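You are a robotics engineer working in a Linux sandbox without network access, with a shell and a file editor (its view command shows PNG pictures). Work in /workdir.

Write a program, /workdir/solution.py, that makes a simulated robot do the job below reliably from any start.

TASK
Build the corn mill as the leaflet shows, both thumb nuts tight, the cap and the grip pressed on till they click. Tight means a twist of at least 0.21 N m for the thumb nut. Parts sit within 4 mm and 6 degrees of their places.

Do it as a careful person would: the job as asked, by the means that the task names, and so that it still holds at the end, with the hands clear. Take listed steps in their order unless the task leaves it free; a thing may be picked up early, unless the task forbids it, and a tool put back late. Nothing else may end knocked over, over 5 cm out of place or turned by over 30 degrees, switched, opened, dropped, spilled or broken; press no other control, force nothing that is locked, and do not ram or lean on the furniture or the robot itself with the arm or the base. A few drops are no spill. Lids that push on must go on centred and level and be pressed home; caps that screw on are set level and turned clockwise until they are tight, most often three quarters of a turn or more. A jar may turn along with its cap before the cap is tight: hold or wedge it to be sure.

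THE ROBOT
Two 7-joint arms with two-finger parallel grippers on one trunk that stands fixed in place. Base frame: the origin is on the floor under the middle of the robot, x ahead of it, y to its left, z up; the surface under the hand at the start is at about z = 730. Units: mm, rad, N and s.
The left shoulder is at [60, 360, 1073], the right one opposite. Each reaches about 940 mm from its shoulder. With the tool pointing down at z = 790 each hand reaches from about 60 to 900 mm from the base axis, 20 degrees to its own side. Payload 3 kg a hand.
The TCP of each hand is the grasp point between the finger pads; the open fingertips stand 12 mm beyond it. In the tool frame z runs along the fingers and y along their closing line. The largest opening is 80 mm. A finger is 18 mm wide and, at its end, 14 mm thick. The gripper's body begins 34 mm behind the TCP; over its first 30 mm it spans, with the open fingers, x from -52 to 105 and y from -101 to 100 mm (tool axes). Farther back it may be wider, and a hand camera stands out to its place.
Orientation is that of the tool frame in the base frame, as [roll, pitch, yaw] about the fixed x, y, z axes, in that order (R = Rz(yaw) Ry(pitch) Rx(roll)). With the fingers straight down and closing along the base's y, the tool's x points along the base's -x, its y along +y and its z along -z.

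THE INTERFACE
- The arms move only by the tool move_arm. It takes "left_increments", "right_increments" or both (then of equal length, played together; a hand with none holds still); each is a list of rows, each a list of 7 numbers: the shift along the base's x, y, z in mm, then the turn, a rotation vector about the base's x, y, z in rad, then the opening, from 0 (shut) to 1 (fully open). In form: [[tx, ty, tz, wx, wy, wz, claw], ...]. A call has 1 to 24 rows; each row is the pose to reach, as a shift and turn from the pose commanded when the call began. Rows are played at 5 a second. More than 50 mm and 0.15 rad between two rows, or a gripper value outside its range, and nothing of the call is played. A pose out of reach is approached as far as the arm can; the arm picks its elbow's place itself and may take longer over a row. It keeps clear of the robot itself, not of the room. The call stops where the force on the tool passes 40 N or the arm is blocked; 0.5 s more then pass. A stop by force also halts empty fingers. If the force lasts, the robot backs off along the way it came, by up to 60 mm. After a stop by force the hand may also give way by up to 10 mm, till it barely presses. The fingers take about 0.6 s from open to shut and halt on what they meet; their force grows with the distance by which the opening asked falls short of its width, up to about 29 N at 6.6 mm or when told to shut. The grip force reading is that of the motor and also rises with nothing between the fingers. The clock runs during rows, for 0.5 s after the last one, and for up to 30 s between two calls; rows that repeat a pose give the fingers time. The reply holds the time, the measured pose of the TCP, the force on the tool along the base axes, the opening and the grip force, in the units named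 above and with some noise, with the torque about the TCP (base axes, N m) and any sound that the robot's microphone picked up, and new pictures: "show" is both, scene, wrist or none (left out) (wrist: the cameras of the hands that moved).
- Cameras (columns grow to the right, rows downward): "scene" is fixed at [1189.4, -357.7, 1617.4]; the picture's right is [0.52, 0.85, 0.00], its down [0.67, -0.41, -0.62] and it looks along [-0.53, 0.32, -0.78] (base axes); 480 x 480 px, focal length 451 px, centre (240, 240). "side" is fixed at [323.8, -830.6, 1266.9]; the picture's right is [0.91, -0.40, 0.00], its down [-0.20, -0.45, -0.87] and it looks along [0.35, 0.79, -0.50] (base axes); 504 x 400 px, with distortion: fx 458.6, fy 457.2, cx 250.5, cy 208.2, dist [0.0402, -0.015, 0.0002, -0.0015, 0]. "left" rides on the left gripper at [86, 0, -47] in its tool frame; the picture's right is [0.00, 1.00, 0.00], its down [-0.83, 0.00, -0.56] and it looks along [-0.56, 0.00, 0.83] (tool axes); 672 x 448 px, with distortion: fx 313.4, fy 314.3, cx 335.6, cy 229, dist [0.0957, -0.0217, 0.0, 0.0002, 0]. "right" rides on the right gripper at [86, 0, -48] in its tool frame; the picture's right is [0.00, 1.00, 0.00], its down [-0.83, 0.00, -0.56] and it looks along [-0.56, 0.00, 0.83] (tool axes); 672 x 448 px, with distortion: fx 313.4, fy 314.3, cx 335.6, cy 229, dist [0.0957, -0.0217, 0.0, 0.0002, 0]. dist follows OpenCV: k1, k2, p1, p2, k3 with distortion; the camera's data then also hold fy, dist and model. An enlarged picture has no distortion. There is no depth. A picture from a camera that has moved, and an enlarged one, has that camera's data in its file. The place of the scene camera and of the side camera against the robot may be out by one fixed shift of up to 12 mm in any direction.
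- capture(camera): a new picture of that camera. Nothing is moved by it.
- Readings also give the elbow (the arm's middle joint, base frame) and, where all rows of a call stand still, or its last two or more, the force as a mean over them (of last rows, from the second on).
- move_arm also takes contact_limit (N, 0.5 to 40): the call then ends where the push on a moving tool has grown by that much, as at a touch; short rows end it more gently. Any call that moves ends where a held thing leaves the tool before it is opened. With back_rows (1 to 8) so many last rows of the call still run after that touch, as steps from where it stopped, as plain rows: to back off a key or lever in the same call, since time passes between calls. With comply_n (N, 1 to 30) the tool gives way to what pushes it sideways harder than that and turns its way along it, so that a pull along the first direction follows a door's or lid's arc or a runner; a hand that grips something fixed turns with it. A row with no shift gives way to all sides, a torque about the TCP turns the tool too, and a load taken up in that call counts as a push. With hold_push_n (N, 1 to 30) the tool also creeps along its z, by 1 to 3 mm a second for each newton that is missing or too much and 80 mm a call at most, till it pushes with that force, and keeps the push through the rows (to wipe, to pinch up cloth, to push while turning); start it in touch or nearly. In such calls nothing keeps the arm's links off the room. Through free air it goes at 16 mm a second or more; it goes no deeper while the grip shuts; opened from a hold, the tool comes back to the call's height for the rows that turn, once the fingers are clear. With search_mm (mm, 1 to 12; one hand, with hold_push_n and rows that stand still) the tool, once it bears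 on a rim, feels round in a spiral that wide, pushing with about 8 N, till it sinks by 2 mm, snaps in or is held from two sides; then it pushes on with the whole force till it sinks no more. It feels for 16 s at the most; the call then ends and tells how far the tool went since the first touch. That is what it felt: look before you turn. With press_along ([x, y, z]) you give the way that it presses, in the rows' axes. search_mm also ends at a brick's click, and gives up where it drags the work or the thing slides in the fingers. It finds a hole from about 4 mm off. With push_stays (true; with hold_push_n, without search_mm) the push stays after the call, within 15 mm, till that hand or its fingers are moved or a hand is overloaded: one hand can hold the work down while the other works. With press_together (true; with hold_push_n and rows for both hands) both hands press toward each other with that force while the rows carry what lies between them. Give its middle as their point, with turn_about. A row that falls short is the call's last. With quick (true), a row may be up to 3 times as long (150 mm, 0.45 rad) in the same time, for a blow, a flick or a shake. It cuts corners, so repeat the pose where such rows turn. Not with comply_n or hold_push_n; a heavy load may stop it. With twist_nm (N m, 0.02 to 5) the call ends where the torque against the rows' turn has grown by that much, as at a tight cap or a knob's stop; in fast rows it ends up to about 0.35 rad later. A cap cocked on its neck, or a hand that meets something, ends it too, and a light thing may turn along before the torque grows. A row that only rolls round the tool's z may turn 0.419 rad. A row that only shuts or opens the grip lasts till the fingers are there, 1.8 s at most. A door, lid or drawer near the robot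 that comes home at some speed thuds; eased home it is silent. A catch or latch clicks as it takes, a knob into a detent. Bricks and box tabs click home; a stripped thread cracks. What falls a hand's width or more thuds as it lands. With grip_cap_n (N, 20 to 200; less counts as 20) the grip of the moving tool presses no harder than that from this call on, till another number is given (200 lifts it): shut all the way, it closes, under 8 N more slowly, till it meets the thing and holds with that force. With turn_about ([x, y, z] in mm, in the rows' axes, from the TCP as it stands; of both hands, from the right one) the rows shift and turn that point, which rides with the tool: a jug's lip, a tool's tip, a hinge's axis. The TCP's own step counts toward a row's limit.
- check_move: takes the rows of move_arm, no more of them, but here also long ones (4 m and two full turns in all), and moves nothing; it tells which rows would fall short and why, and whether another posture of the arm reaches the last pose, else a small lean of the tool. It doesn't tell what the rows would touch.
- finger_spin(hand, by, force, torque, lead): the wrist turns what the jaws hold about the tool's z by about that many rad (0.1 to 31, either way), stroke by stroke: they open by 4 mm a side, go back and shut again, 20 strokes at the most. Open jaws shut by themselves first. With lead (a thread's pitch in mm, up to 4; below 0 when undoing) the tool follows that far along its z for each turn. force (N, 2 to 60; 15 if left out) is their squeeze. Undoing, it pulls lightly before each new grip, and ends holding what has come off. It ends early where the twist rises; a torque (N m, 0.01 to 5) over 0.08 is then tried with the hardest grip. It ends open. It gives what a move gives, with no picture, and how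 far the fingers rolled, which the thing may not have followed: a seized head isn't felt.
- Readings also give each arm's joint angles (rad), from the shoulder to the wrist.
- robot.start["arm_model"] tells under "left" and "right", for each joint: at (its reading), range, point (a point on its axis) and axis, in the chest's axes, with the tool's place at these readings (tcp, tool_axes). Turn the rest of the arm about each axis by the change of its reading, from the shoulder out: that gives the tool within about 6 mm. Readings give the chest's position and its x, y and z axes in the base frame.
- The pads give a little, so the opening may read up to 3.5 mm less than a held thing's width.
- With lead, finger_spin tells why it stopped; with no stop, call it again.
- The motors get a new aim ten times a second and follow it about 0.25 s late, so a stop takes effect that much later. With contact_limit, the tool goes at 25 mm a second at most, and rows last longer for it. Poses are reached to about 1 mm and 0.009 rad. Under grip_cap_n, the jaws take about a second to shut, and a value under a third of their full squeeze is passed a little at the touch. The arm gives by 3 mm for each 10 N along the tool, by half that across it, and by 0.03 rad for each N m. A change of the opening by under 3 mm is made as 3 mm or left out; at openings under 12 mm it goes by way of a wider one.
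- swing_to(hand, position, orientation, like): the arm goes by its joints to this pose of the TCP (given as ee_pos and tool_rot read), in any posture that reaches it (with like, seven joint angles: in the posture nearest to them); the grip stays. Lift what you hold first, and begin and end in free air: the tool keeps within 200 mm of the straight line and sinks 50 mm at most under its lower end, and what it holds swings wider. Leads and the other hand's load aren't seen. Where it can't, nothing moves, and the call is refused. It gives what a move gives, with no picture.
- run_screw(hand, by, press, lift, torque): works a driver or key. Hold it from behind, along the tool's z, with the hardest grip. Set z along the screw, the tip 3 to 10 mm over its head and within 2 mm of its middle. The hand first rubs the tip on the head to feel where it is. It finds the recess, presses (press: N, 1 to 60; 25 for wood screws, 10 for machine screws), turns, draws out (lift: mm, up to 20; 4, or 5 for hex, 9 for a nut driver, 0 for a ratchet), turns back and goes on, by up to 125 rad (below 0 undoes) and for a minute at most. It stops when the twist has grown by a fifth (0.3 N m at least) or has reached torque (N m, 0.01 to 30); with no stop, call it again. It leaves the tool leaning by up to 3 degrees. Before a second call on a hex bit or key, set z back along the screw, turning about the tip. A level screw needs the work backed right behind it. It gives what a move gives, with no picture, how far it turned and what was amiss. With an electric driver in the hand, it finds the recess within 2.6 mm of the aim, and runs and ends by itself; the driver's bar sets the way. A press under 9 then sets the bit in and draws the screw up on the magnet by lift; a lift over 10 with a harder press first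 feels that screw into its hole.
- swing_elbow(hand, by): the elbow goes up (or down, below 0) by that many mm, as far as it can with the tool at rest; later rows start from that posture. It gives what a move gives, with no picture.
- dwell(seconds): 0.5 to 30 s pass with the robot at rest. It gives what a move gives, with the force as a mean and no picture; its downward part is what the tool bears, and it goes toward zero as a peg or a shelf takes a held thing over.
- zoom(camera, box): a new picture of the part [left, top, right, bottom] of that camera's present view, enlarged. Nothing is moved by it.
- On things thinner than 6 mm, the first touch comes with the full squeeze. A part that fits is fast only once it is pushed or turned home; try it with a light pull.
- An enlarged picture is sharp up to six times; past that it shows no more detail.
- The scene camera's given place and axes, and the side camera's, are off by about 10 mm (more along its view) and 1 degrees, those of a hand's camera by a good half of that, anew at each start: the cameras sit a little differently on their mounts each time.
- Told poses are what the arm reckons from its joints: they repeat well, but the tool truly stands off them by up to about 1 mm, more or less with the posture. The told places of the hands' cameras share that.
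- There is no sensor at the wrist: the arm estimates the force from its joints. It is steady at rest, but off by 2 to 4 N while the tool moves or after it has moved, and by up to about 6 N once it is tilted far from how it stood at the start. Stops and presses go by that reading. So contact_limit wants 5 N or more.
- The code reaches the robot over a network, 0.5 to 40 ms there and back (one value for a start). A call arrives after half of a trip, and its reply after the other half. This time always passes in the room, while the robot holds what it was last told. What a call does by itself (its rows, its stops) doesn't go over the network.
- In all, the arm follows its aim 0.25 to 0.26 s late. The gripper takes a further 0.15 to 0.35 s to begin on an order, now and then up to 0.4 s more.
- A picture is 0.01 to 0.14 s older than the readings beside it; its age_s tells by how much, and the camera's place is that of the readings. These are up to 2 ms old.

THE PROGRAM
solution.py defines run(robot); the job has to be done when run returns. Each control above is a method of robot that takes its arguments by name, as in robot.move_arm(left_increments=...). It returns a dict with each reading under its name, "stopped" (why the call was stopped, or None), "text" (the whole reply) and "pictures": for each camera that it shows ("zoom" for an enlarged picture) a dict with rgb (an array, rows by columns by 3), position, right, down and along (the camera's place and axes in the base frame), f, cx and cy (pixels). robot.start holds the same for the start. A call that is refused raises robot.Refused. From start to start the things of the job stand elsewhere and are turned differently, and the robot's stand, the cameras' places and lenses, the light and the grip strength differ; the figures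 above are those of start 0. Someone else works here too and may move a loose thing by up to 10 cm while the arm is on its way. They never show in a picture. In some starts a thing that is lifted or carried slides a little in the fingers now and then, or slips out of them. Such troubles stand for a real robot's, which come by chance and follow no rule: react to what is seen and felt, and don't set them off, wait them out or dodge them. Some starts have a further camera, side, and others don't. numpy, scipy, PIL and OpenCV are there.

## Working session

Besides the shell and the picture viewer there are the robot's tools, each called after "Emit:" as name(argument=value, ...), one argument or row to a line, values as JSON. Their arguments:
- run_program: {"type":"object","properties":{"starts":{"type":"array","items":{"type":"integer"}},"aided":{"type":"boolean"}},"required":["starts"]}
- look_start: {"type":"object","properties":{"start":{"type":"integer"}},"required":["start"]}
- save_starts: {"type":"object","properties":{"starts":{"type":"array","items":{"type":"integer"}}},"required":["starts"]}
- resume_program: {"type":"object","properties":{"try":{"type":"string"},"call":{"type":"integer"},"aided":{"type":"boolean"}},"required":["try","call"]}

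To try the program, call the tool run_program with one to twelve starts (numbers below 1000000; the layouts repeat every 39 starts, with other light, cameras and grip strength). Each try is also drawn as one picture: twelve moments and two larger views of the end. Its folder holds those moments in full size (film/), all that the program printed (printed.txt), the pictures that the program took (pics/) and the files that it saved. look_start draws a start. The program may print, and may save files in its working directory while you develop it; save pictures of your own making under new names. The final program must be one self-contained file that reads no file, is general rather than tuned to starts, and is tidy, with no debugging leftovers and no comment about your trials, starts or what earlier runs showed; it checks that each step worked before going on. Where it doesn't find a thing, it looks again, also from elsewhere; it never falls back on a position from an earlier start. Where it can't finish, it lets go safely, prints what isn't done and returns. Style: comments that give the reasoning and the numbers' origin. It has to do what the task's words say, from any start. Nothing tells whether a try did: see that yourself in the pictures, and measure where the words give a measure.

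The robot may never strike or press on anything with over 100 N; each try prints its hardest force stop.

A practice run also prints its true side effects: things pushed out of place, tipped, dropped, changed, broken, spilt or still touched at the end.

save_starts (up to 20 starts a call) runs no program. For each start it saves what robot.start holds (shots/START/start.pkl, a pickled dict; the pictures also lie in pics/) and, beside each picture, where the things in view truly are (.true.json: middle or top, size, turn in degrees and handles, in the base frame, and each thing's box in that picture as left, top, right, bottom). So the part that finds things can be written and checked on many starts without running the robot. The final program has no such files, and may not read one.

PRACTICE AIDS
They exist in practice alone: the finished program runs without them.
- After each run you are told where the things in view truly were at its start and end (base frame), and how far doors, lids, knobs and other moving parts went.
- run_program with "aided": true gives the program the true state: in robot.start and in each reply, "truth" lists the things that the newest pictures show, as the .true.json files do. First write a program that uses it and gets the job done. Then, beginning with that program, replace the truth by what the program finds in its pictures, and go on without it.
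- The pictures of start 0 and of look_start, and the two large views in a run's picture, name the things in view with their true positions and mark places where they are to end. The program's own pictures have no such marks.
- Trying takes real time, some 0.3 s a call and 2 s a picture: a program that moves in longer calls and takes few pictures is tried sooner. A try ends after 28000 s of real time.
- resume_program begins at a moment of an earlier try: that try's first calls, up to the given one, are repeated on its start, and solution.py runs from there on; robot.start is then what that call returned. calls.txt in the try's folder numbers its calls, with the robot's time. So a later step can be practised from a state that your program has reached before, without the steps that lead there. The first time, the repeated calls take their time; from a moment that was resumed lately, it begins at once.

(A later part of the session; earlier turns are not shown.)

```bash
cd /workdir && cat src/a_head.py src/b_shapes.py src/c_parts.py src/d_view.py
```

```text
import collections
import copy
import functools
import itertools

import cv2
import numpy as np
from scipy import ndimage
from scipy.optimize import least_squares
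from scipy.spatial.transform import Rotation

# ----------------------------------------------------------------------------------------------
# Poses: 4 x 4 matrices in the base frame, in mm
# ----------------------------------------------------------------------------------------------

UP = np.array([0.0, 0.0, 1.0])
DOWN = np.diag([-1.0, 1.0, -1.0])  # the tool's axes with the fingers down, camera toward the robot


def unit(v):
    v = np.asarray(v, float)
    return v / np.maximum(np.linalg.norm(v, axis=-1, keepdims=True), 1e-12)


def rot(vector):
    return cv2.Rodrigues(np.asarray(vector, float))[0]


def rotvec(R):
    return Rotation.from_matrix(R).as_rotvec()


def rot_z(angle):
    return rot(UP * angle)


def rot_between(a, b):
    """The smallest rotation that takes direction a to direction b."""
    a, b = unit(a), unit(b)
    axis = np.cross(a, b)
    if np.linalg.norm(axis) < 1e-9 and a @ b < 0:
        axis = np.cross(a, [0.6, 0.8, 0.0]) * 1e-9
    return rot(unit(axis) * np.arctan2(np.linalg.norm(axis), a @ b))


def wrap(angle, period=2 * np.pi):
    return (angle + period / 2) % period - period / 2


def pose(p=(0, 0, 0), R=np.eye(3)):
    T = np.eye(4)
    T[:3, :3], T[:3, 3] = R, p
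    return T


def inv(T):
    return pose(-T[:3, :3].T @ T[:3, 3], T[:3, :3].T)


def apply(T, points):
    return np.asarray(points, float) @ T[:3, :3].T + T[:3, 3]


def shifted(T, by):
    return pose(T[:3, 3] + by, T[:3, :3])


def turned(T, R, about):
    """A pose rotated about a point."""
    return pose(about, R) @ pose(-np.asarray(about, float)) @ T


def heading(T):
    """The direction of a pose's x axis about the vertical."""
    return np.arctan2(T[1, 0], T[0, 0])


def tilt(T):
    """The angle between a pose's z axis and the vertical, in degrees."""
    return np.degrees(np.arccos(np.clip(T[2, 2], -1, 1)))


def tool_axes(yaw, lean=(0, 0, 0)):
    """Fingers down, turned by yaw about the vertical, then leaned by a level rotation vector."""
    return rot(lean) @ rot_z(yaw) @ DOWN


def yaw_and_lean(R):
    lean = rot_between(-UP, R[:, 2])
    level = lean.T @ R @ DOWN
    return np.arctan2(level[1, 0], level[0, 0]), rotvec(lean)


# ----------------------------------------------------------------------------------------------
# Shapes: what a camera should see of a part (edges, coloured surface) and what the part hides
# ----------------------------------------------------------------------------------------------

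GRAZE = 0.8  # mm: a surface this close to an edge is the edge's own and does not hide it


class Lathe:
    """A solid of revolution. The profile lists (radius, height) anticlockwise round its section;
    a third entry marks a corner that shows no clear edge."""

    def __init__(self, colour, profile, at=(0, 0)):
        self.colour = colour
        self.at = np.array([*at, 0.0])
        self.sharp = [len(corner) == 2 and corner[0] > 0 for corner in profile]
        self.a = np.array([corner[:2] for corner in profile], float)
        self.b = np.roll(self.a, -1, axis=0)
        t = np.linspace(0, 2 * np.pi, 24, endpoint=False)
        self.hull = np.vstack([np.c_[r * np.cos(t), r * np.sin(t), 0 * t + z] for r, z in self.a]) + self.at

    def edges(self, eye, step):
        """Points and tangents on the corner circles and on the outlines seen from eye."""
        eye = eye - self.at
        points, tangents = [], []
        for (r, z), (r1, z1), sharp in zip(self.a, self.b, self.sharp):
            if sharp:
                t = np.linspace(0, 2 * np.pi, max(16, int(2 * np.pi * r / step)), endpoint=False)
                points.append(np.c_[r * np.cos(t), r * np.sin(t), 0 * t + z])
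                tangents.append(np.c_[-np.sin(t), np.cos(t), 0 * t])
            if z1 - z > 2.5 and r > 0:
                # The outline is where the sight line is tangent to this cone.
                c = (r + (r1 - r) / (z1 - z) * (eye[2] - z)) / (np.hypot(*eye[:2]) + 1e-9)
                count = max(2, int((z1 - z) / step))
                s = (np.arange(count)[:, None] + 0.5) / count
                for side in (-1, 1) if abs(c) < 0.97 else ():
                    t = np.arctan2(eye[1], eye[0]) + side * np.arccos(c)
                    low = np.array([r * np.cos(t), r * np.sin(t), z])
                    high = np.array([r1 * np.cos(t), r1 * np.sin(t), z1])
                    points.append(low + s * (high - low))
                    tangents.append(np.tile(unit(high - low), (count, 1)))
        if not points:
            return np.zeros((0, 3)), np.zeros((0, 3))
        return np.vstack(points) + self.at, np.vstack(tangents)

    def surface(self, step):
        points = [np.zeros((0, 3))]
        for a, b in zip(self.a, self.b):
            count = int(np.linalg.norm(b - a) / step + 0.7) if a[0] + b[0] > 0 else 0
            for r, z in a + (np.arange(count)[:, None] + 0.5) / max(count, 1) * (b - a):
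                t = np.linspace(0, 2 * np.pi, max(4, int(2 * np.pi * r / step)), endpoint=False)
                points.append(np.c_[r * np.cos(t), r * np.sin(t), 0 * t + z])
        return np.vstack(points) + self.at

    def hides(self, eye, points):
        """Which sight lines from the points to eye cross one of the cones or flat rings."""
        p, d = points - self.at, unit(eye - points)
        length = np.linalg.norm(eye - points, axis=1)
        dd, pd, pp = (d[:, :2] ** 2).sum(1), (p[:, :2] * d[:, :2]).sum(1), (p[:, :2] ** 2).sum(1)
        hit = np.zeros(len(p), bool)
        with np.errstate(all="ignore"):
            for (r0, z0), (r1, z1) in zip(self.a, self.b):
                if z0 == z1:
                    t = (z0 - p[:, 2]) / d[:, 2]
                    r = np.sqrt(pp + 2 * t * pd + t * t * dd)
                    hit |= (t > GRAZE) & (t < length) & ((r - r0) * (r - r1) <= 0)
                elif r0 + r1 > 0:
                    slope = (r1 - r0) / (z1 - z0)
                    r, dr = r0 + slope * (p[:, 2] - z0), slope * d[:, 2]
                    a, b, c = dd - dr * dr, pd - r * dr, pp - r * r
                    root = np.sqrt(b * b - a * c)
                    for t in ((-b - root) / a, (-b + root) / a):
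                        z = p[:, 2] + t * d[:, 2]
                        hit |= (t > GRAZE) & (t < length) & ((z - z0) * (z - z1) <= 0)
        return hit

    def distance(self, points):
        """Distance to the solid with its bores and hollows filled; negative inside."""
        p = points - self.at
        r, z = np.hypot(p[:, 0], p[:, 1]), p[:, 2]
        gap = np.c_[r - self.a[:, 0].max(), np.maximum(self.a[:, 1].min() - z, z - self.a[:, 1].max())]
        return np.linalg.norm(np.maximum(gap, 0), axis=1) + np.minimum(gap.max(1), 0)


class Box:
    def __init__(self, colour, x, y, z):
        self.colour = colour
        self.low, self.high = np.array([x, y, z], float).T
        self.hull = self.surface(max(self.high - self.low) / 8, rim=True)

    def edges(self, eye, step):
        points, tangents = [], []
        for k in range(3):
            count = max(1, int((self.high[k] - self.low[k]) / step))
            for ends in itertools.product((0, 1), repeat=2):
                line = np.tile(np.where(np.insert(ends, k, 0), self.high, self.low), (count, 1))
                line[:, k] += (np.arange(count) + 0.5) / count * (self.high[k] - self.low[k])
                points.append(line)
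                tangents.append(np.tile(np.eye(3)[k], (count, 1)))
        return np.vstack(points), np.vstack(tangents)

    def surface(self, step, rim=False):
        """Points on the faces: the middles of a grid's cells, or with rim its nodes."""
        size = self.high - self.low
        counts = np.maximum(1, np.round(size / step)).astype(int)
        ticks = [np.arange(n + 1) / n if rim else (np.arange(n) + 0.5) / n for n in counts]
        faces = [np.stack(np.meshgrid(*ticks[:k], [0, 1], *ticks[k + 1:]), -1).reshape(-1, 3) for k in range(3)]
        return self.low + np.unique(np.vstack(faces), axis=0) * size

    def hides(self, eye, points):
        d = unit(eye - points) + 1e-12
        t0, t1 = (self.low - points) / d, (self.high - points) / d
        enter, leave = np.minimum(t0, t1).max(1), np.maximum(t0, t1).min(1)
        return (leave > np.maximum(enter, GRAZE)) & (enter < np.linalg.norm(eye - points, axis=1))

    def distance(self, points):
        gap = np.maximum(self.low - points, points - self.high)
        return np.linalg.norm(np.maximum(gap, 0), axis=1) + np.minimum(gap.max(1), 0)


class Shape:
    """A rigid thing made of lathes and boxes. Its origin is at its foot, z along its axis."""

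    def __init__(self, *solids):
        self.solids = solids
        self.hull = np.vstack([solid.hull for solid in solids])
        self.middle = (self.hull.min(0) + self.hull.max(0)) / 2
        self.radius = np.linalg.norm(self.hull - self.middle, axis=1).max()
        self.step = np.clip(self.radius / 12, 1.5, 5.0)  # a few hundred edge points for any size
        self.round = all(isinstance(solid, Lathe) and not solid.at.any() for solid in solids)
        patches = [solid.surface(2 * self.step) for solid in solids]
        self.skin = np.vstack(patches)
        self.skin_colour = np.repeat([solid.colour for solid in solids], [len(p) for p in patches])

    def edges(self, eye):
        step = min(self.step, max(1.5, np.linalg.norm(eye - self.middle) / 55))  # finer from close by
        points, tangents = zip(*(solid.edges(eye, step) for solid in self.solids))
        return np.vstack(points), np.vstack(tangents)

    def hides(self, eye, points):
        return np.any([solid.hides(eye, points) for solid in self.solids], axis=0)

    def distance(self, points):
        return np.min([solid.distance(points) for solid in self.solids], axis=0)


def hidden(things, eye, points):
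    """Which points are hidden from eye by any of the (shape, pose) pairs."""
    mask = np.zeros(len(points), bool)
    sight = unit(points - eye)
    for shape, T in things:
        to_middle = apply(T, shape.middle) - eye
        near = ~mask & (to_middle @ to_middle - (sight @ to_middle) ** 2 < shape.radius ** 2)
        if near.any():
            back = inv(T)
            mask[near] = shape.hides(apply(back, eye), apply(back, points[near]))
    return mask


# ----------------------------------------------------------------------------------------------
# The parts and the hand, in mm. The sizes were measured in enlarged, calibrated pictures.
# ----------------------------------------------------------------------------------------------

def bore_mouth(radius, z, at):
    """The mouth of a hole in a box: an edge to look for, with no body."""
    return Lathe("green", [(radius, z), (radius + 0.01, z, 0)], at)


def post(x):
    return [Lathe("green", [(0, 18), (10.9, 18, 0), (8, 140), (0, 140)], (x, 0)),
            Lathe("steel", [(0, 140), (4, 140), (4, 161, 0), (3, 162), (0, 162)], (x, 0))]


STUD_X, STUD_TOP, PIN_X = 108.0, 162.0, 64.0
PEG = [Lathe("green", [(0, 18), (21.9, 18), (21.9, 37, 0), (19.9, 40), (0, 40)]),
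       Lathe("steel", [(0, 40), (12, 40, 0), (12, 49, 0), (9.5, 52), (0, 52)])]

SHAPES = {
    # The plate is 18 mm thick; its rounded edge shows 2 mm lower.
    "base": Shape(Box("green", (-124.8, 124.8), (-59.7, 59.7), (0, 16)), *PEG, *post(-STUD_X), *post(STUD_X)),
    "peg": Shape(*PEG), "post": Shape(*post(0)), "posts": Shape(*post(-STUD_X), *post(STUD_X)),
    "pan": Shape(Lathe("steel", [(22.6, 0), (82, 0), (82, 34), (79, 34), (79, 4), (22.6, 4)])),
    "bed": Shape(Lathe("stone", [(12.6, 0), (55, 0), (55, 22), (13, 22, 0), (6.6, 22, 0), (6.6, 12, 0), (12.6, 12, 0)]),
                 Lathe("brass", [(6.6, 22, 0), (13, 22), (13, 42), (6.6, 42)])),
    "runner": Shape(Lathe("stone", [(13.8, 0), (55, 0), (55, 22), (21.8, 22, 0), (21.8, 12, 0), (13.8, 12)]),
                    Lathe("green", [(21.8, 22, 0), (27, 22), (27, 42), (21.8, 42)])),
    "hopper": Shape(Lathe("steel", [(29.5, 0), (31.5, 0, 0), (31.5, 17, 0), (64, 44), (64, 50), (62.4, 50),
                                    (62.4, 44.1), (29.5, 17.9)])),
    # The shaft's worm, from 40 to 80 mm, has no plain outline and is left out.
    "shaft": Shape(Lathe("steel", [(0, 0), (4.5, 0), (6, 1.5, 0), (6, 40, 0), (0, 40)]),
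                   Lathe("steel", [(0, 80), (6, 80, 0), (6, 139.5, 0), (4.5, 141), (0, 141)])),
    "bridge": Shape(Box("green", (-124, 124), (-16, 16), (0, 10)), bore_mouth(10.6, 10, (0, 0)),
                    bore_mouth(4.7, 10, (-STUD_X, 0)), bore_mouth(4.7, 10, (STUD_X, 0))),
    "nut": Shape(Lathe("brass", [(4.3, 0), (8, 0), (8, 5), (14.5, 5), (14.5, 16), (4.3, 16)])),
    "bush": Shape(Lathe("red", [(6.5, 0), (10, 0), (10, 9), (15.5, 9), (15.5, 19), (6.5, 19)])),
    "crank": Shape(Lathe("green", [(6.3, 0), (14.5, 0), (14.5, 20), (6.3, 20)]),
                   Box("green", (12, 73.8), (-8.7, 8.7), (2, 11.3)),
                   Lathe("steel", [(0, 12), (5, 12), (5, 38.5, 0), (3.5, 40), (0, 40)], (PIN_X, 0))),
    "cap": Shape(Lathe("black", [(6.3, 0), (12, 0), (12, 16), (10, 18), (0, 18), (0, 13), (6.3, 13, 0)])),
    "grip": Shape(Lathe("wood", [(5.3, 0), (12, 0), (12, 40, 0), (10, 42), (0, 42), (0, 29), (5.3, 29, 0)])),
}
BOARD = Shape(Box("cream", (-170, 170), (-440, 440), (-12, 0)))
TABLE_Z, BOARD_Z = 730.0, 742.0
COUNTER_Z = 1030.0  # the counter to the right of the table, with what stands on it
TABLE_HALF = 545.0  # from the middle of the board to the wall on the left and to the table's right edge

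# The shaft's socket on the board, with the foot of the shaft as its origin.
SOCKET = Shape(Lathe("cream", [(7, 0, 0), (14, 0), (14, 26), (7, 26)]))

# One finger with its pad's face at y = 0, a little oversize: the part of a picture that it covers.
FINGER = Shape(Box("black", (-10.5, 10.5), (-1, 16), (-12, 13.5)), Box("steel", (-12, 12), (0, 34), (-40, -8)))
# For clearances: a finger at its true size; the hand's body, its camera, the box at its back, the wrist.
FINGER_POINTS = np.vstack([Box("", (-9, 9), (0, 14), (-8, 12)).surface(6, rim=True),
                           Box("", (-10, 10), (8, 28), (-34, -14)).surface(8, rim=True)])
HAND = Shape(Box("", (-24, 24), (-102, 102), (-150, -34)), Box("", (24, 106), (-18, 18), (-100, -43)),
             Box("", (-53, -24), (-20, 20), (-85, -40)),
             Lathe("", [(0, -290), (52, -290), (47, -150), (47, -100), (30, -60), (0, -60)]))
HAND_POINTS = np.vstack([box.surface(10, rim=True) for box in HAND.solids[:3]] + [HAND.solids[3].surface(16)])


# ----------------------------------------------------------------------------------------------
# Pictures and model fitting
# ----------------------------------------------------------------------------------------------

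# The hand camera's nominal pose in the tool frame (columns: the picture's right, down, along).
CAMERA = pose((85.7, 0.0, -47.5), np.array([[0, 1, 0], [-0.8268, 0, -0.5625], [-0.5625, 0, 0.8268]]).T)


# The paints as log(red / green) and log(blue / green), with the board as white, and their spreads.
PAINTS = {"green": (-0.5, -0.2, 0.3, 0.3), "brass": (0.23, -0.95, 0.25, 0.45), "red": (0.95, -0.07, 0.45, 0.4),
          "wood": (0.23, -0.32, 0.13, 0.2), "stone": (0.0, 0.02, 0.13, 0.17), "black": (0.0, 0.05, 0.16, 0.22)}
DARK = {"stone": -0.5, "black": -0.8}  # the log of the brightness, against the board's, that these stay under


class View:
    """One picture of a hand camera with the camera's true pose."""

    def __init__(self, picture, mount, white, gap):
        axes = np.array([picture["right"], picture["down"], picture["along"]], float).T
        self.told = pose(picture["position"], Rotation.from_matrix(axes).as_matrix())
        self.rgb = np.asarray(picture["rgb"])
        self.size = np.array(self.rgb.shape[1::-1])
        self.f = np.array([picture["f"], picture.get("fy", picture["f"])])
        self.centre = np.array([picture["cx"], picture["cy"]]) - 0.5  # pixel centres are whole numbers
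        self.k1, self.k2 = picture.get("dist", (0, 0))[:2]
        self.white, self.gap = white, gap
        self.set_mount(mount)

    def smooth(self):
        return cv2.GaussianBlur(self.rgb.astype(np.float32), (0, 0), 0.8)

    def tensor(self):
        """The colour gradient's strength by direction, spread over about 1.5 mm or pixels."""
        blur = np.clip(self.f[0] / 500, 1.0, 3.0)
        log = cv2.GaussianBlur(np.log(self.smooth + 25), (0, 0), blur)
        gx, gy = (cv2.Sobel(log, -1, *order, scale=blur / 8) for order in ((1, 0), (0, 1)))
        return cv2.GaussianBlur(np.dstack([(gx * gx).sum(2), (gx * gy).sum(2), (gy * gy).sum(2)]), (0, 0), blur * 0.8)

    def free(self):
        """1 where the fingers do not cover the picture."""
        tool = self.told @ inv(CAMERA)
        return self.uncovered([(FINGER, tool @ pose(R=rot_z(turn)) @ pose((0, self.gap / 2, 0))) for turn in (0, np.pi)])

    def uncovered(self, things):
        mask = np.ones(self.rgb.shape[:2], np.uint8)
        for shape, T in things:
            for solid in shape.solids:
                points = apply(T, solid.hull)
                points = points[(points - self.eye) @ self.T[:3, 2] > 15]
                if len(points) > 2:
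                    cv2.fillConvexPoly(mask, cv2.convexHull(self.project(points).astype(np.int32)), 0)
        return mask

    def paint(self, colour, pixels):
        """How well the pixels show a paint, from 0 to 1."""
        log = np.log((sample(self.smooth, pixels) + 4) / self.white)
        red, blue, red_spread, blue_spread = PAINTS[colour]
        off = ((log[..., 0] - log[..., 1] - red) / red_spread) ** 2 + ((log[..., 2] - log[..., 1] - blue) / blue_spread) ** 2
        return np.clip(1.6 - off, 0, 1) * np.clip((DARK.get(colour, 9) - log[..., 1]) / 0.25 + 0.5, 0, 1)

    def set_mount(self, mount):
        self.mount, self.T = mount, self.told @ mount
        self.eye = self.T[:3, 3]
        self.__dict__.pop("free", None)

    def project(self, points):
        v = (points - self.eye) @ self.T[:3, :3]
        u = v[..., :2] / np.maximum(v[..., 2:], 1.0)
        r2 = np.minimum((u * u).sum(-1, keepdims=True), 2.0)
        return u * (1 + self.k1 * r2 + self.k2 * r2 * r2) * self.f + self.centre

    def local_rays(self, pixels):
        u = seen = (np.asarray(pixels, float) - self.centre) / self.f
        for _ in range(6):
            r2 = (u * u).sum(-1, keepdims=True)
            u = seen / (1 + self.k1 * r2 + self.k2 * r2 * r2)
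        return unit(np.concatenate([u, np.ones_like(u[..., :1])], -1))

    def rays(self, pixels):
        return self.local_rays(pixels) @ self.T[:3, :3].T

    def at_height(self, pixels, z):
        rays = self.rays(pixels)
        return self.eye + rays * (z - self.eye[2]) / np.minimum(rays[..., 2:], -1e-3)

    def shows(self, pixels, mask=None):
        """Which pixels lie in the picture and not on the fingers."""
        within = np.clip(pixels, 3, self.size - 4)
        column, row = np.moveaxis(within.astype(int), -1, 0)
        return (within == pixels).all(-1) & ((self.free if mask is None else mask)[row, column] > 0)

    def scale(self, point):
        """Pixels per mm at a point."""
        return self.f[0] / max((point - self.eye) @ self.T[:3, 2], 20.0)


def sample(image, pixels):
    """Bilinear samples of an image at an array of pixels of shape (rows, columns, 2)."""
    return cv2.remap(image, pixels.astype(np.float32), None, cv2.INTER_LINEAR, borderMode=cv2.BORDER_REPLICATE)


def white_of(views):
    """The colour of the board and the table, which fill the brighter part of these pictures."""
    pixels = np.vstack([view.smooth[:280:4, ::4].reshape(-1, 3) for view in views]) + 4
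    return np.median(pixels[pixels[:, 1] > np.percentile(pixels[:, 1], 55)], axis=0)


def calibrate(views):
    """The camera's offset from its told pose: the one that makes the sight lines of features that
    are matched between pictures meet. Also returns the features' places."""
    sift = cv2.SIFT_create(2500, contrastThreshold=0.012, enable_precise_upscale=True)
    features = []
    for view in views:
        keys, descriptors = sift.detectAndCompute(cv2.cvtColor(view.rgb, cv2.COLOR_RGB2GRAY), view.free)
        features.append((np.array([key.pt for key in keys]), descriptors))
    first, second, rays = [], [], []
    for i, j in itertools.combinations(range(len(views)), 2):
        (a, da), (b, db) = features[i], features[j]
        if min(len(a), len(b)) < 10 or np.linalg.norm(views[i].eye - views[j].eye) < 30:
            continue
        for best, other in cv2.BFMatcher().knnMatch(da, db, k=2):
            u, v = a[best.queryIdx], b[best.trainIdx]
            if best.distance < 0.72 * other.distance and np.linalg.norm(u - v) > 5:  # not the fingers
                first.append(i)
                second.append(j)
                rays.append([views[i].local_rays(u), views[j].local_rays(v)])
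    rays, told = np.array(rays).reshape(-1, 2, 3), np.array([view.told for view in views])

    def meet(x):
        T = told @ pose(x[:3], rot(x[3:]))
        a = np.einsum("nij,nj->ni", T[first, :3, :3], rays[:, 0])
        b = np.einsum("nij,nj->ni", T[second, :3, :3], rays[:, 1])
        base, normal = T[second, :3, 3] - T[first, :3, 3], np.cross(a, b)
        depth = (np.cross(base, b) * normal).sum(1) / ((normal ** 2).sum(1) + 1e-12)
        return (unit(normal) * base).sum(1), depth, T[first, :3, 3] + a * depth[:, None], normal

    x = np.zeros(6)
    spread = np.array([6, 6, 8, 0.01, 0.01, 0.01])  # how far the task says that a mount is out
    _, depth, _, normal = meet(x)
    good = (depth > 100) & (depth < 800) & (np.linalg.norm(normal, axis=1) > 0.08)
    if good.sum() < 30:
        return np.eye(4), np.zeros((0, 3))
    for softness in (4.0, 1.5, 0.4):
        x = least_squares(lambda x: np.r_[meet(x)[0][good], 0.3 * x / spread], x,
                          loss="cauchy", f_scale=softness, x_scale=spread).x
    miss, _, places, _ = meet(x)
    good &= abs(miss) < 1.5
    return pose(x[:3], rot(x[3:])), places[good]
```

```bash
cd /workdir && cat src/e_fit.py src/f_arm.py
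```

```text
# Qualities of a fit in an enlarged picture: a right one has 0.7 to 0.99, a wrong one mostly under 0.4.
SEEN, GOOD = 0.45, 0.85


def visible(view, points, things):
    keep = view.shows(view.project(points)) & ((points - view.eye) @ view.T[:3, 2] > 20)
    keep[keep] = ~hidden(things, view.eye, points[keep])
    return keep


def model_edges(view, shape, T, others):
    """The visible edge points of a shape: in its own frame, as pixels, and their normals there."""
    local, tangents = shape.edges(apply(inv(T), view.eye))
    keep = visible(view, apply(T, local), [(shape, T), *others])
    local, tangents = local[keep], tangents[keep]
    pixels = view.project(apply(T, local))
    along = unit(view.project(apply(T, local + 0.1 * tangents)) - pixels)
    return local, pixels, along[:, ::-1] * [-1, 1]


def nearest_edges(view, pixels, normals, reach):
    """Looks across each model edge, up to reach pixels either way. Returns the offset of the
    best step in colour there and its weight, from 0 (none) to 1 (a clear step)."""
    pitch = max(0.5, reach / 14)
    span = max(1, round(1.3 / pitch))
    count = int(reach / pitch) + span + 2
    offsets = np.arange(-count, count + 1) * pitch
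    across = pixels[:, None] + offsets[:, None] * normals[:, None]
    along = normals[:, None, ::-1] * [-1, 1]
    profile = sum(sample(view.smooth, across + k * along) for k in (-3, -1.5, 0, 1.5, 3)) / 5
    step = np.linalg.norm(profile[:, 2 * span:] - profile[:, :-2 * span], axis=2)
    # Divided by the brightness, an edge is as strong in shade as in light.
    contrast = (step / (profile[:, span:-span].mean(2) + 25))[:, 1:-1]
    offsets = offsets[span + 1:-span - 1]
    peak = (step[:, 1:-1] >= step[:, :-2]) & (step[:, 1:-1] > step[:, 2:])
    weight = np.clip((contrast - 0.03) / 0.1, 0, 1) * peak
    merit = weight * np.sqrt(np.minimum(contrast, 0.4)) * np.exp(-1.2 * (offsets / reach) ** 2)
    rows, best = np.arange(len(step)), merit.argmax(1)
    before, top, after = (step[rows, best + k] for k in range(3))
    fine = np.clip(0.5 * (before - after) / np.minimum(before - 2 * top + after, -1e-6), -0.5, 0.5)
    return offsets[best] + fine * pitch, weight[rows, best]


def fit(shape, T, views, others=(), reach=3.0, spread=(5, 5, 5, 0.2, 0.2, 0.2), axes=np.eye(3), pivot=None,
        remount=False):
    """Moves a shape from T till its edges lie on those of the pictures, looking first reach mm far
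    and then ever nearer. Spread tells how far it is likely to be from T, along and about the axes
    (mm, rad) through the pivot, a point of the shape. With remount, the mount of the camera that
    took the views is corrected as well."""
    prior, mount = T, views[0].mount
    pivot = shape.middle if pivot is None else pivot
    weigh = np.kron(np.eye(2), axes) / spread
    stiffness = np.zeros((12, 12))
    stiffness[:6, :6] = weigh @ weigh.T
    stiffness[6:, 6:] = np.diag(1 / np.square([2, 2, 2, 0.003, 0.003, 0.003]))  # what calibrate leaves open
    size = 12 if remount else 6
    for reach in np.geomspace(reach, 0.4, 5).repeat(2):
        middle, back = apply(T, pivot), inv(views[0].mount) @ mount
        H = stiffness.copy()
        g = stiffness @ np.r_[apply(prior, pivot) - middle, rotvec(prior[:3, :3] @ T[:3, :3].T),
                              back[:3, 3], rotvec(back[:3, :3])]
        for view in views:
            local, pixels, normals = model_edges(view, shape, T, others)
            if len(local) < 6:
                continue
            scale, points, R = view.scale(apply(T, shape.middle)), apply(T, local), view.T[:3, :3]
            within = max(reach * scale, 2.5)
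            offsets, weights = nearest_edges(view, pixels, normals, within)
            shift = np.stack([((view.project(points + e) - pixels) * normals).sum(1) * 10 for e in np.eye(3) / 10], 1)
            J = np.c_[shift, np.cross(points - middle, shift), -shift @ R, -np.cross(points - view.eye, shift) @ R]
            # Errors of neighbouring points go together, so a picture counts as 60 points at the most.
            weights = weights / (1 + (2.5 * offsets / within) ** 2) ** 2
            weights = weights * min(1, 60 / len(local)) / (0.5 + 0.1 * scale) ** 2
            H += J.T @ (J * weights[:, None])
            g += J.T @ (weights * offsets)
        step = np.linalg.solve(H[:size, :size], g[:size])
        T = shifted(turned(T, rot(step[3:6]), middle), step[:3])
        for view in views if remount else ():
            view.set_mount(view.mount @ pose(step[6:9], rot(step[9:])))
    return T


def quality(shape, T, views, others=()):
    """From 0 to 1: the share of the expected edges that is there, times that of the expected paint."""
    edges, paints = [], {colour: [] for colour in PAINTS}
    for view in views:
        local, pixels, normals = model_edges(view, shape, T, others)
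        if len(local) < 6:
            continue
        tolerance = 1.0 + 0.2 * view.scale(apply(T, shape.middle))
        offsets, weights = nearest_edges(view, pixels, normals, 2 * tolerance)
        edges.extend(np.sqrt(weights) * np.exp(-0.5 * (offsets / tolerance) ** 2))
        skin = apply(T, shape.skin)
        seen = visible(view, skin, [(shape, T), *others])
        for colour in PAINTS:
            chosen = seen & (shape.skin_colour == colour)
            if chosen.any():
                paints[colour].extend(view.paint(colour, view.project(skin[chosen])[None])[0])
    if len(edges) < 15:
        return 0.0
    return np.mean(edges) * min([1.0] + [np.mean(shares) + 0.2 for shares in paints.values() if len(shares) > 8])


def best_fit(shape, starts, views, others, enough=GOOD, **options):
    """Fits a shape from one start after the other till it fits well. Returns the best pose and its quality."""
    best = (None, -1.0)
    for T in starts:
        T = fit(shape, T, views, others, **options)
        best = max(best, (T, quality(shape, T, views, others)), key=lambda pair: pair[1])
        if best[1] > enough:
            break
    return best


def square(half, step):
    """Level shifts on a grid."""
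    ticks = np.arange(-(half // step), half // step + 1) * step
    return np.array([(x, y, 0.0) for x in ticks for y in ticks])


def slide(shape, T, views, others, shifts):
    """Tries a shape at each of the shifts. Returns the pose whose edges show best, and that score."""
    total, count = np.zeros(len(shifts)), np.zeros(len(shifts))
    for view in views:
        local, _, normals = model_edges(view, shape, T, others)
        if len(local) < 6:
            continue
        thin = len(local) // 70 + 1
        pixels = view.project(apply(T, local[::thin]) + shifts[:, None])
        xx, xy, yy = np.moveaxis(sample(view.tensor, pixels), -1, 0)
        nx, ny = normals[::thin].T
        across = np.maximum(xx * nx * nx + 2 * xy * nx * ny + yy * ny * ny, 0)
        # An edge is a change across the expected line and none along it; texture has both.
        strength = np.clip((np.sqrt(across) - np.sqrt(np.maximum(xx + yy - across, 0))) / 0.04, 0, 1)
        shown = view.shows(pixels)
        total += (strength * shown).sum(1)
        count += shown.sum(1)
    score = total / (count + 30)
    return shifted(T, shifts[score.argmax()]), score.max()


# ----------------------------------------------------------------------------------------------
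# The arms
# ----------------------------------------------------------------------------------------------

class Trouble(Exception):
    """A step went otherwise than planned and has to be begun again."""


class Arm:
    def __init__(self, robot, side):
        self.robot, self.side = robot, side
        self.sign = 1 if side == "left" else -1
        start, model = robot.start, robot.start["arm_model"][side]
        chest = pose(start["chest position"], np.array(start["chest axes"], float).T)
        self.points = apply(chest, model["point"])
        self.axes = unit(model["axis"]) @ chest[:3, :3].T
        self.q_model, self.limits = np.array(model["at"]), np.array(model["range"])
        self.tool_model = chest @ pose(model["tcp"], np.array(model["tool_axes"], float).T)
        self.shoulder = self.points[0]
        self.home = pose((450, self.sign * 360, 1080), DOWN)  # high up and out of the other arm's way
        self.mount, self.white = np.eye(4), None  # of the hand camera; both come from the survey
        self.held = self.hold = None  # the name of the part in the fingers and its pose in the tool frame
        self.read(start)
        self.opening = min(self.gap, 80.0)
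        self.lens = self.view(start["pictures"][side])

    def read(self, reply):
        side = self.side
        self.T = pose(reply[side + "_ee_pos"], Rotation.from_euler("xyz", reply[side + "_tool_rot"]).as_matrix())
        self.p = self.T[:3, 3]
        self.q = np.array(reply[side + "_joint angles"])
        self.gap = reply[side + "_finger_gap"]
        self.force = np.array(reply[side + "_ft_force"])
        self.torque = np.array(reply[side + "_torque"])
        return reply

    # Kinematics

    def forward(self, q):
        """The tool's pose, and a point and the direction of each joint's axis."""
        T, points, axes = np.eye(4), [], []
        for point, axis, turn in zip(self.points, self.axes, q - self.q_model):
            points.append(apply(T, point))
            axes.append(T[:3, :3] @ axis)
            R = rot(axis * turn)
            T = T @ pose(point - R @ point, R)
        return T @ self.tool_model, np.array(points), np.array(axes)

    def azimuth(self, p):
        return np.arctan2(p[1] - self.shoulder[1], p[0] - self.shoulder[0])

    def wrist_yaw(self, yaw, p):
        """Yaw unwrapped into the last joint's range, which is centred on the arm's own direction."""
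        middle = self.azimuth(p) + self.sign * self.limits[6].mean()
        return middle + wrap(yaw - middle)

    def solve(self, T):
        """Joint angles for a tool pose with the elbow up and all joints off their limits, or None."""
        p = T[:3, 3]
        yaw = self.wrist_yaw(yaw_and_lean(T[:3, :3])[0], p)
        q = np.array([-self.sign * self.azimuth(p), 0.5, 0, 1.7, 0, 0.95, self.sign * (yaw - self.azimuth(p))])
        for _ in range(25):
            # The third joint stays at zero, which keeps the elbow in the arm's own plane.
            q, error = self.approach(q, T, [0, 1, 3, 4, 5, 6])
            if error < 2e-3:
                inside = (q > self.limits[:, 0] + 0.2) & (q < self.limits[:, 1] - 0.2)
                return q if inside.all() and q[3] > 0.55 else None  # the arm is straight at 0.47
        return None

    def approach(self, q, T, free):
        """The least change of the free joints that brings the tool nearer to T, and how far off it was."""
        now, points, axes = self.forward(q)
        error = np.r_[(T[:3, 3] - now[:3, 3]) / 300, rotvec(T[:3, :3] @ now[:3, :3].T)]
        J = np.c_[np.cross(axes, now[:3, 3] - points) / 300, axes].T[:, free]
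        q = q.copy()
        q[free] += np.clip(J.T @ np.linalg.solve(J @ J.T + 3e-4 * np.eye(6), error), -0.4, 0.4)
        return q, np.linalg.norm(error)

    def postures(self, poses):
        """The joint angles that the arm will have along a path. It always takes the least joint
        motion, so its elbow drifts sideways when the wrist turns."""
        q = self.q
        for T in poses:
            for _ in range(2):
                q, _ = self.approach(q, T, list(range(7)))
            yield q

    def elbow_offset(self, q):
        """How far the elbow is out of the vertical plane through the shoulder and the wrist."""
        joints = self.forward(q)[1] - self.shoulder
        return abs(joints[3] @ unit(np.cross(UP, joints[4])))

    # Motion

    def send(self, rows, **options):
        """Plays rows of (shift, turn, opening in mm). Returns the reply."""
        rows = [[float(v) for v in (*shift, *turn, opening / 80)] for shift, turn, opening in rows]
        reply = self.read(self.robot.move_arm(**{self.side + "_increments": rows}, **options))
        if self.held and "left the tool" in (reply["stopped"] or ""):
            name, self.held = self.held, None
            raise Trouble(f"the {name} slipped out of the fingers")
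        return reply

    def play(self, poses, **options):
        """Plays tool poses as rows. They count from the measured pose, so repeating a move corrects it."""
        return self.send([(T[:3, 3] - self.p, rotvec(T[:3, :3] @ self.T[:3, :3].T), self.opening) for T in poses], **options)

    def line(self, A, B, step=45.0):
        """Poses from A to B in a straight line; the wrist turns the way that its range allows."""
        (yaw0, lean0), (yaw1, lean1) = yaw_and_lean(A[:3, :3]), yaw_and_lean(B[:3, :3])
        if abs(wrap(yaw1 - yaw0)) < 0.3:
            yaw1 = yaw0 + wrap(yaw1 - yaw0)
        else:
            yaw0, yaw1 = self.wrist_yaw(yaw0, A[:3, 3]), self.wrist_yaw(yaw1, B[:3, 3])
        shift = B[:3, 3] - A[:3, 3]
        turn = np.hypot(yaw1 - yaw0, np.linalg.norm(lean1 - lean0)) + 0.5 * abs(yaw1 - yaw0) * np.linalg.norm(lean1)
        count = int(max(np.linalg.norm(shift) / step, turn / 0.13)) + 1
        return [pose(A[:3, 3] + s * shift, tool_axes(yaw0 + s * (yaw1 - yaw0), lean0 + s * (lean1 - lean0)))
                for s in np.arange(1, count + 1) / count]

    def path(self, *goals, step=45.0):
        return [T for A, B in zip((self.T, *goals), goals) if not np.allclose(A, B, atol=1e-3)
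                for T in self.line(A, B, step)] or [goals[-1]]

    def move(self, *goals, step=45.0, rest=0, **options):
        """Goes through the goals and rests there for so many rows; returns why it stopped, or None."""
        poses = self.path(*goals, step=step)
        while poses:
            batch, poses = poses[:21], poses[21:]
            reply = self.play(batch + batch[-1:] * (0 if poses else rest), **options)
            if reply["stopped"]:
                return reply["stopped"]
            if poses:
                poses = self.line(self.T, poses[0], step) + poses[1:]
        return None

    def roll(self, angle, opening, sink=0.0):
        """Opens or shuts the fingers, sinks, and turns the upright tool on the spot. These rows count
        from the commanded pose: corrections would pile up while the fingers hold something fixed."""
        self.opening, count = opening, int(abs(angle) / 0.41) + 1  # a row that only rolls may turn 0.419 rad
        rows = [(0 * UP, 0 * UP, opening)] + [(-sink * UP, angle * k / count * UP, opening) for k in range(sink == 0, count + 1)]
        stopped = self.send(rows)["stopped"]
        if stopped:
            raise Trouble(stopped)

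    def raise_elbow(self):
        self.read(self.robot.swing_elbow(hand=self.side, by=150))

    def straighten(self):
        """Undoes all drift of the posture. The tool strays a little on the way, so it needs room."""
        angles = Rotation.from_matrix(self.T[:3, :3]).as_euler("xyz")
        self.read(self.robot.swing_to(hand=self.side, position=self.p.tolist(), orientation=angles.tolist(),
                                      like=self.solve(self.T).tolist()))

    def set_opening(self, opening, **options):
        self.opening = float(np.clip(opening, 0, 80))
        return self.play([self.T], **options)

    # Pictures

    def view(self, picture):
        return View(picture, self.mount, self.white, self.gap)

    def lens_at(self, T):
        """The camera as it would stand with the tool at T, for working out what it sees."""
        self.lens.told, self.lens.gap = T @ CAMERA, self.gap
        self.lens.set_mount(self.mount)
        return self.lens

    def capture(self):
        return self.view(self.robot.capture(camera=self.side)["pictures"][self.side])

    def zoom(self, points, margin=0.0):
        """An enlarged picture that holds the points, with a margin in mm round them."""
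        lens = self.lens_at(self.T)
        pixels = lens.project(np.asarray(points, float))
        pixels = np.clip(pixels, 0, lens.size)
        half = (pixels.max(0) - pixels.min(0)) / 2 + margin * lens.scale(np.mean(points, axis=0))
        half = np.clip((half / lens.size).max(), 1 / 12, 0.499) * lens.size  # sharp up to six times
        middle = np.clip((pixels.max(0) + pixels.min(0)) / 2, half + 0.01, lens.size - half - 0.01)
        box = [float(v) for v in (*(middle - half), *(middle + half))]
        return self.view(self.robot.zoom(camera=self.side, box=box)["pictures"]["zoom"])
```

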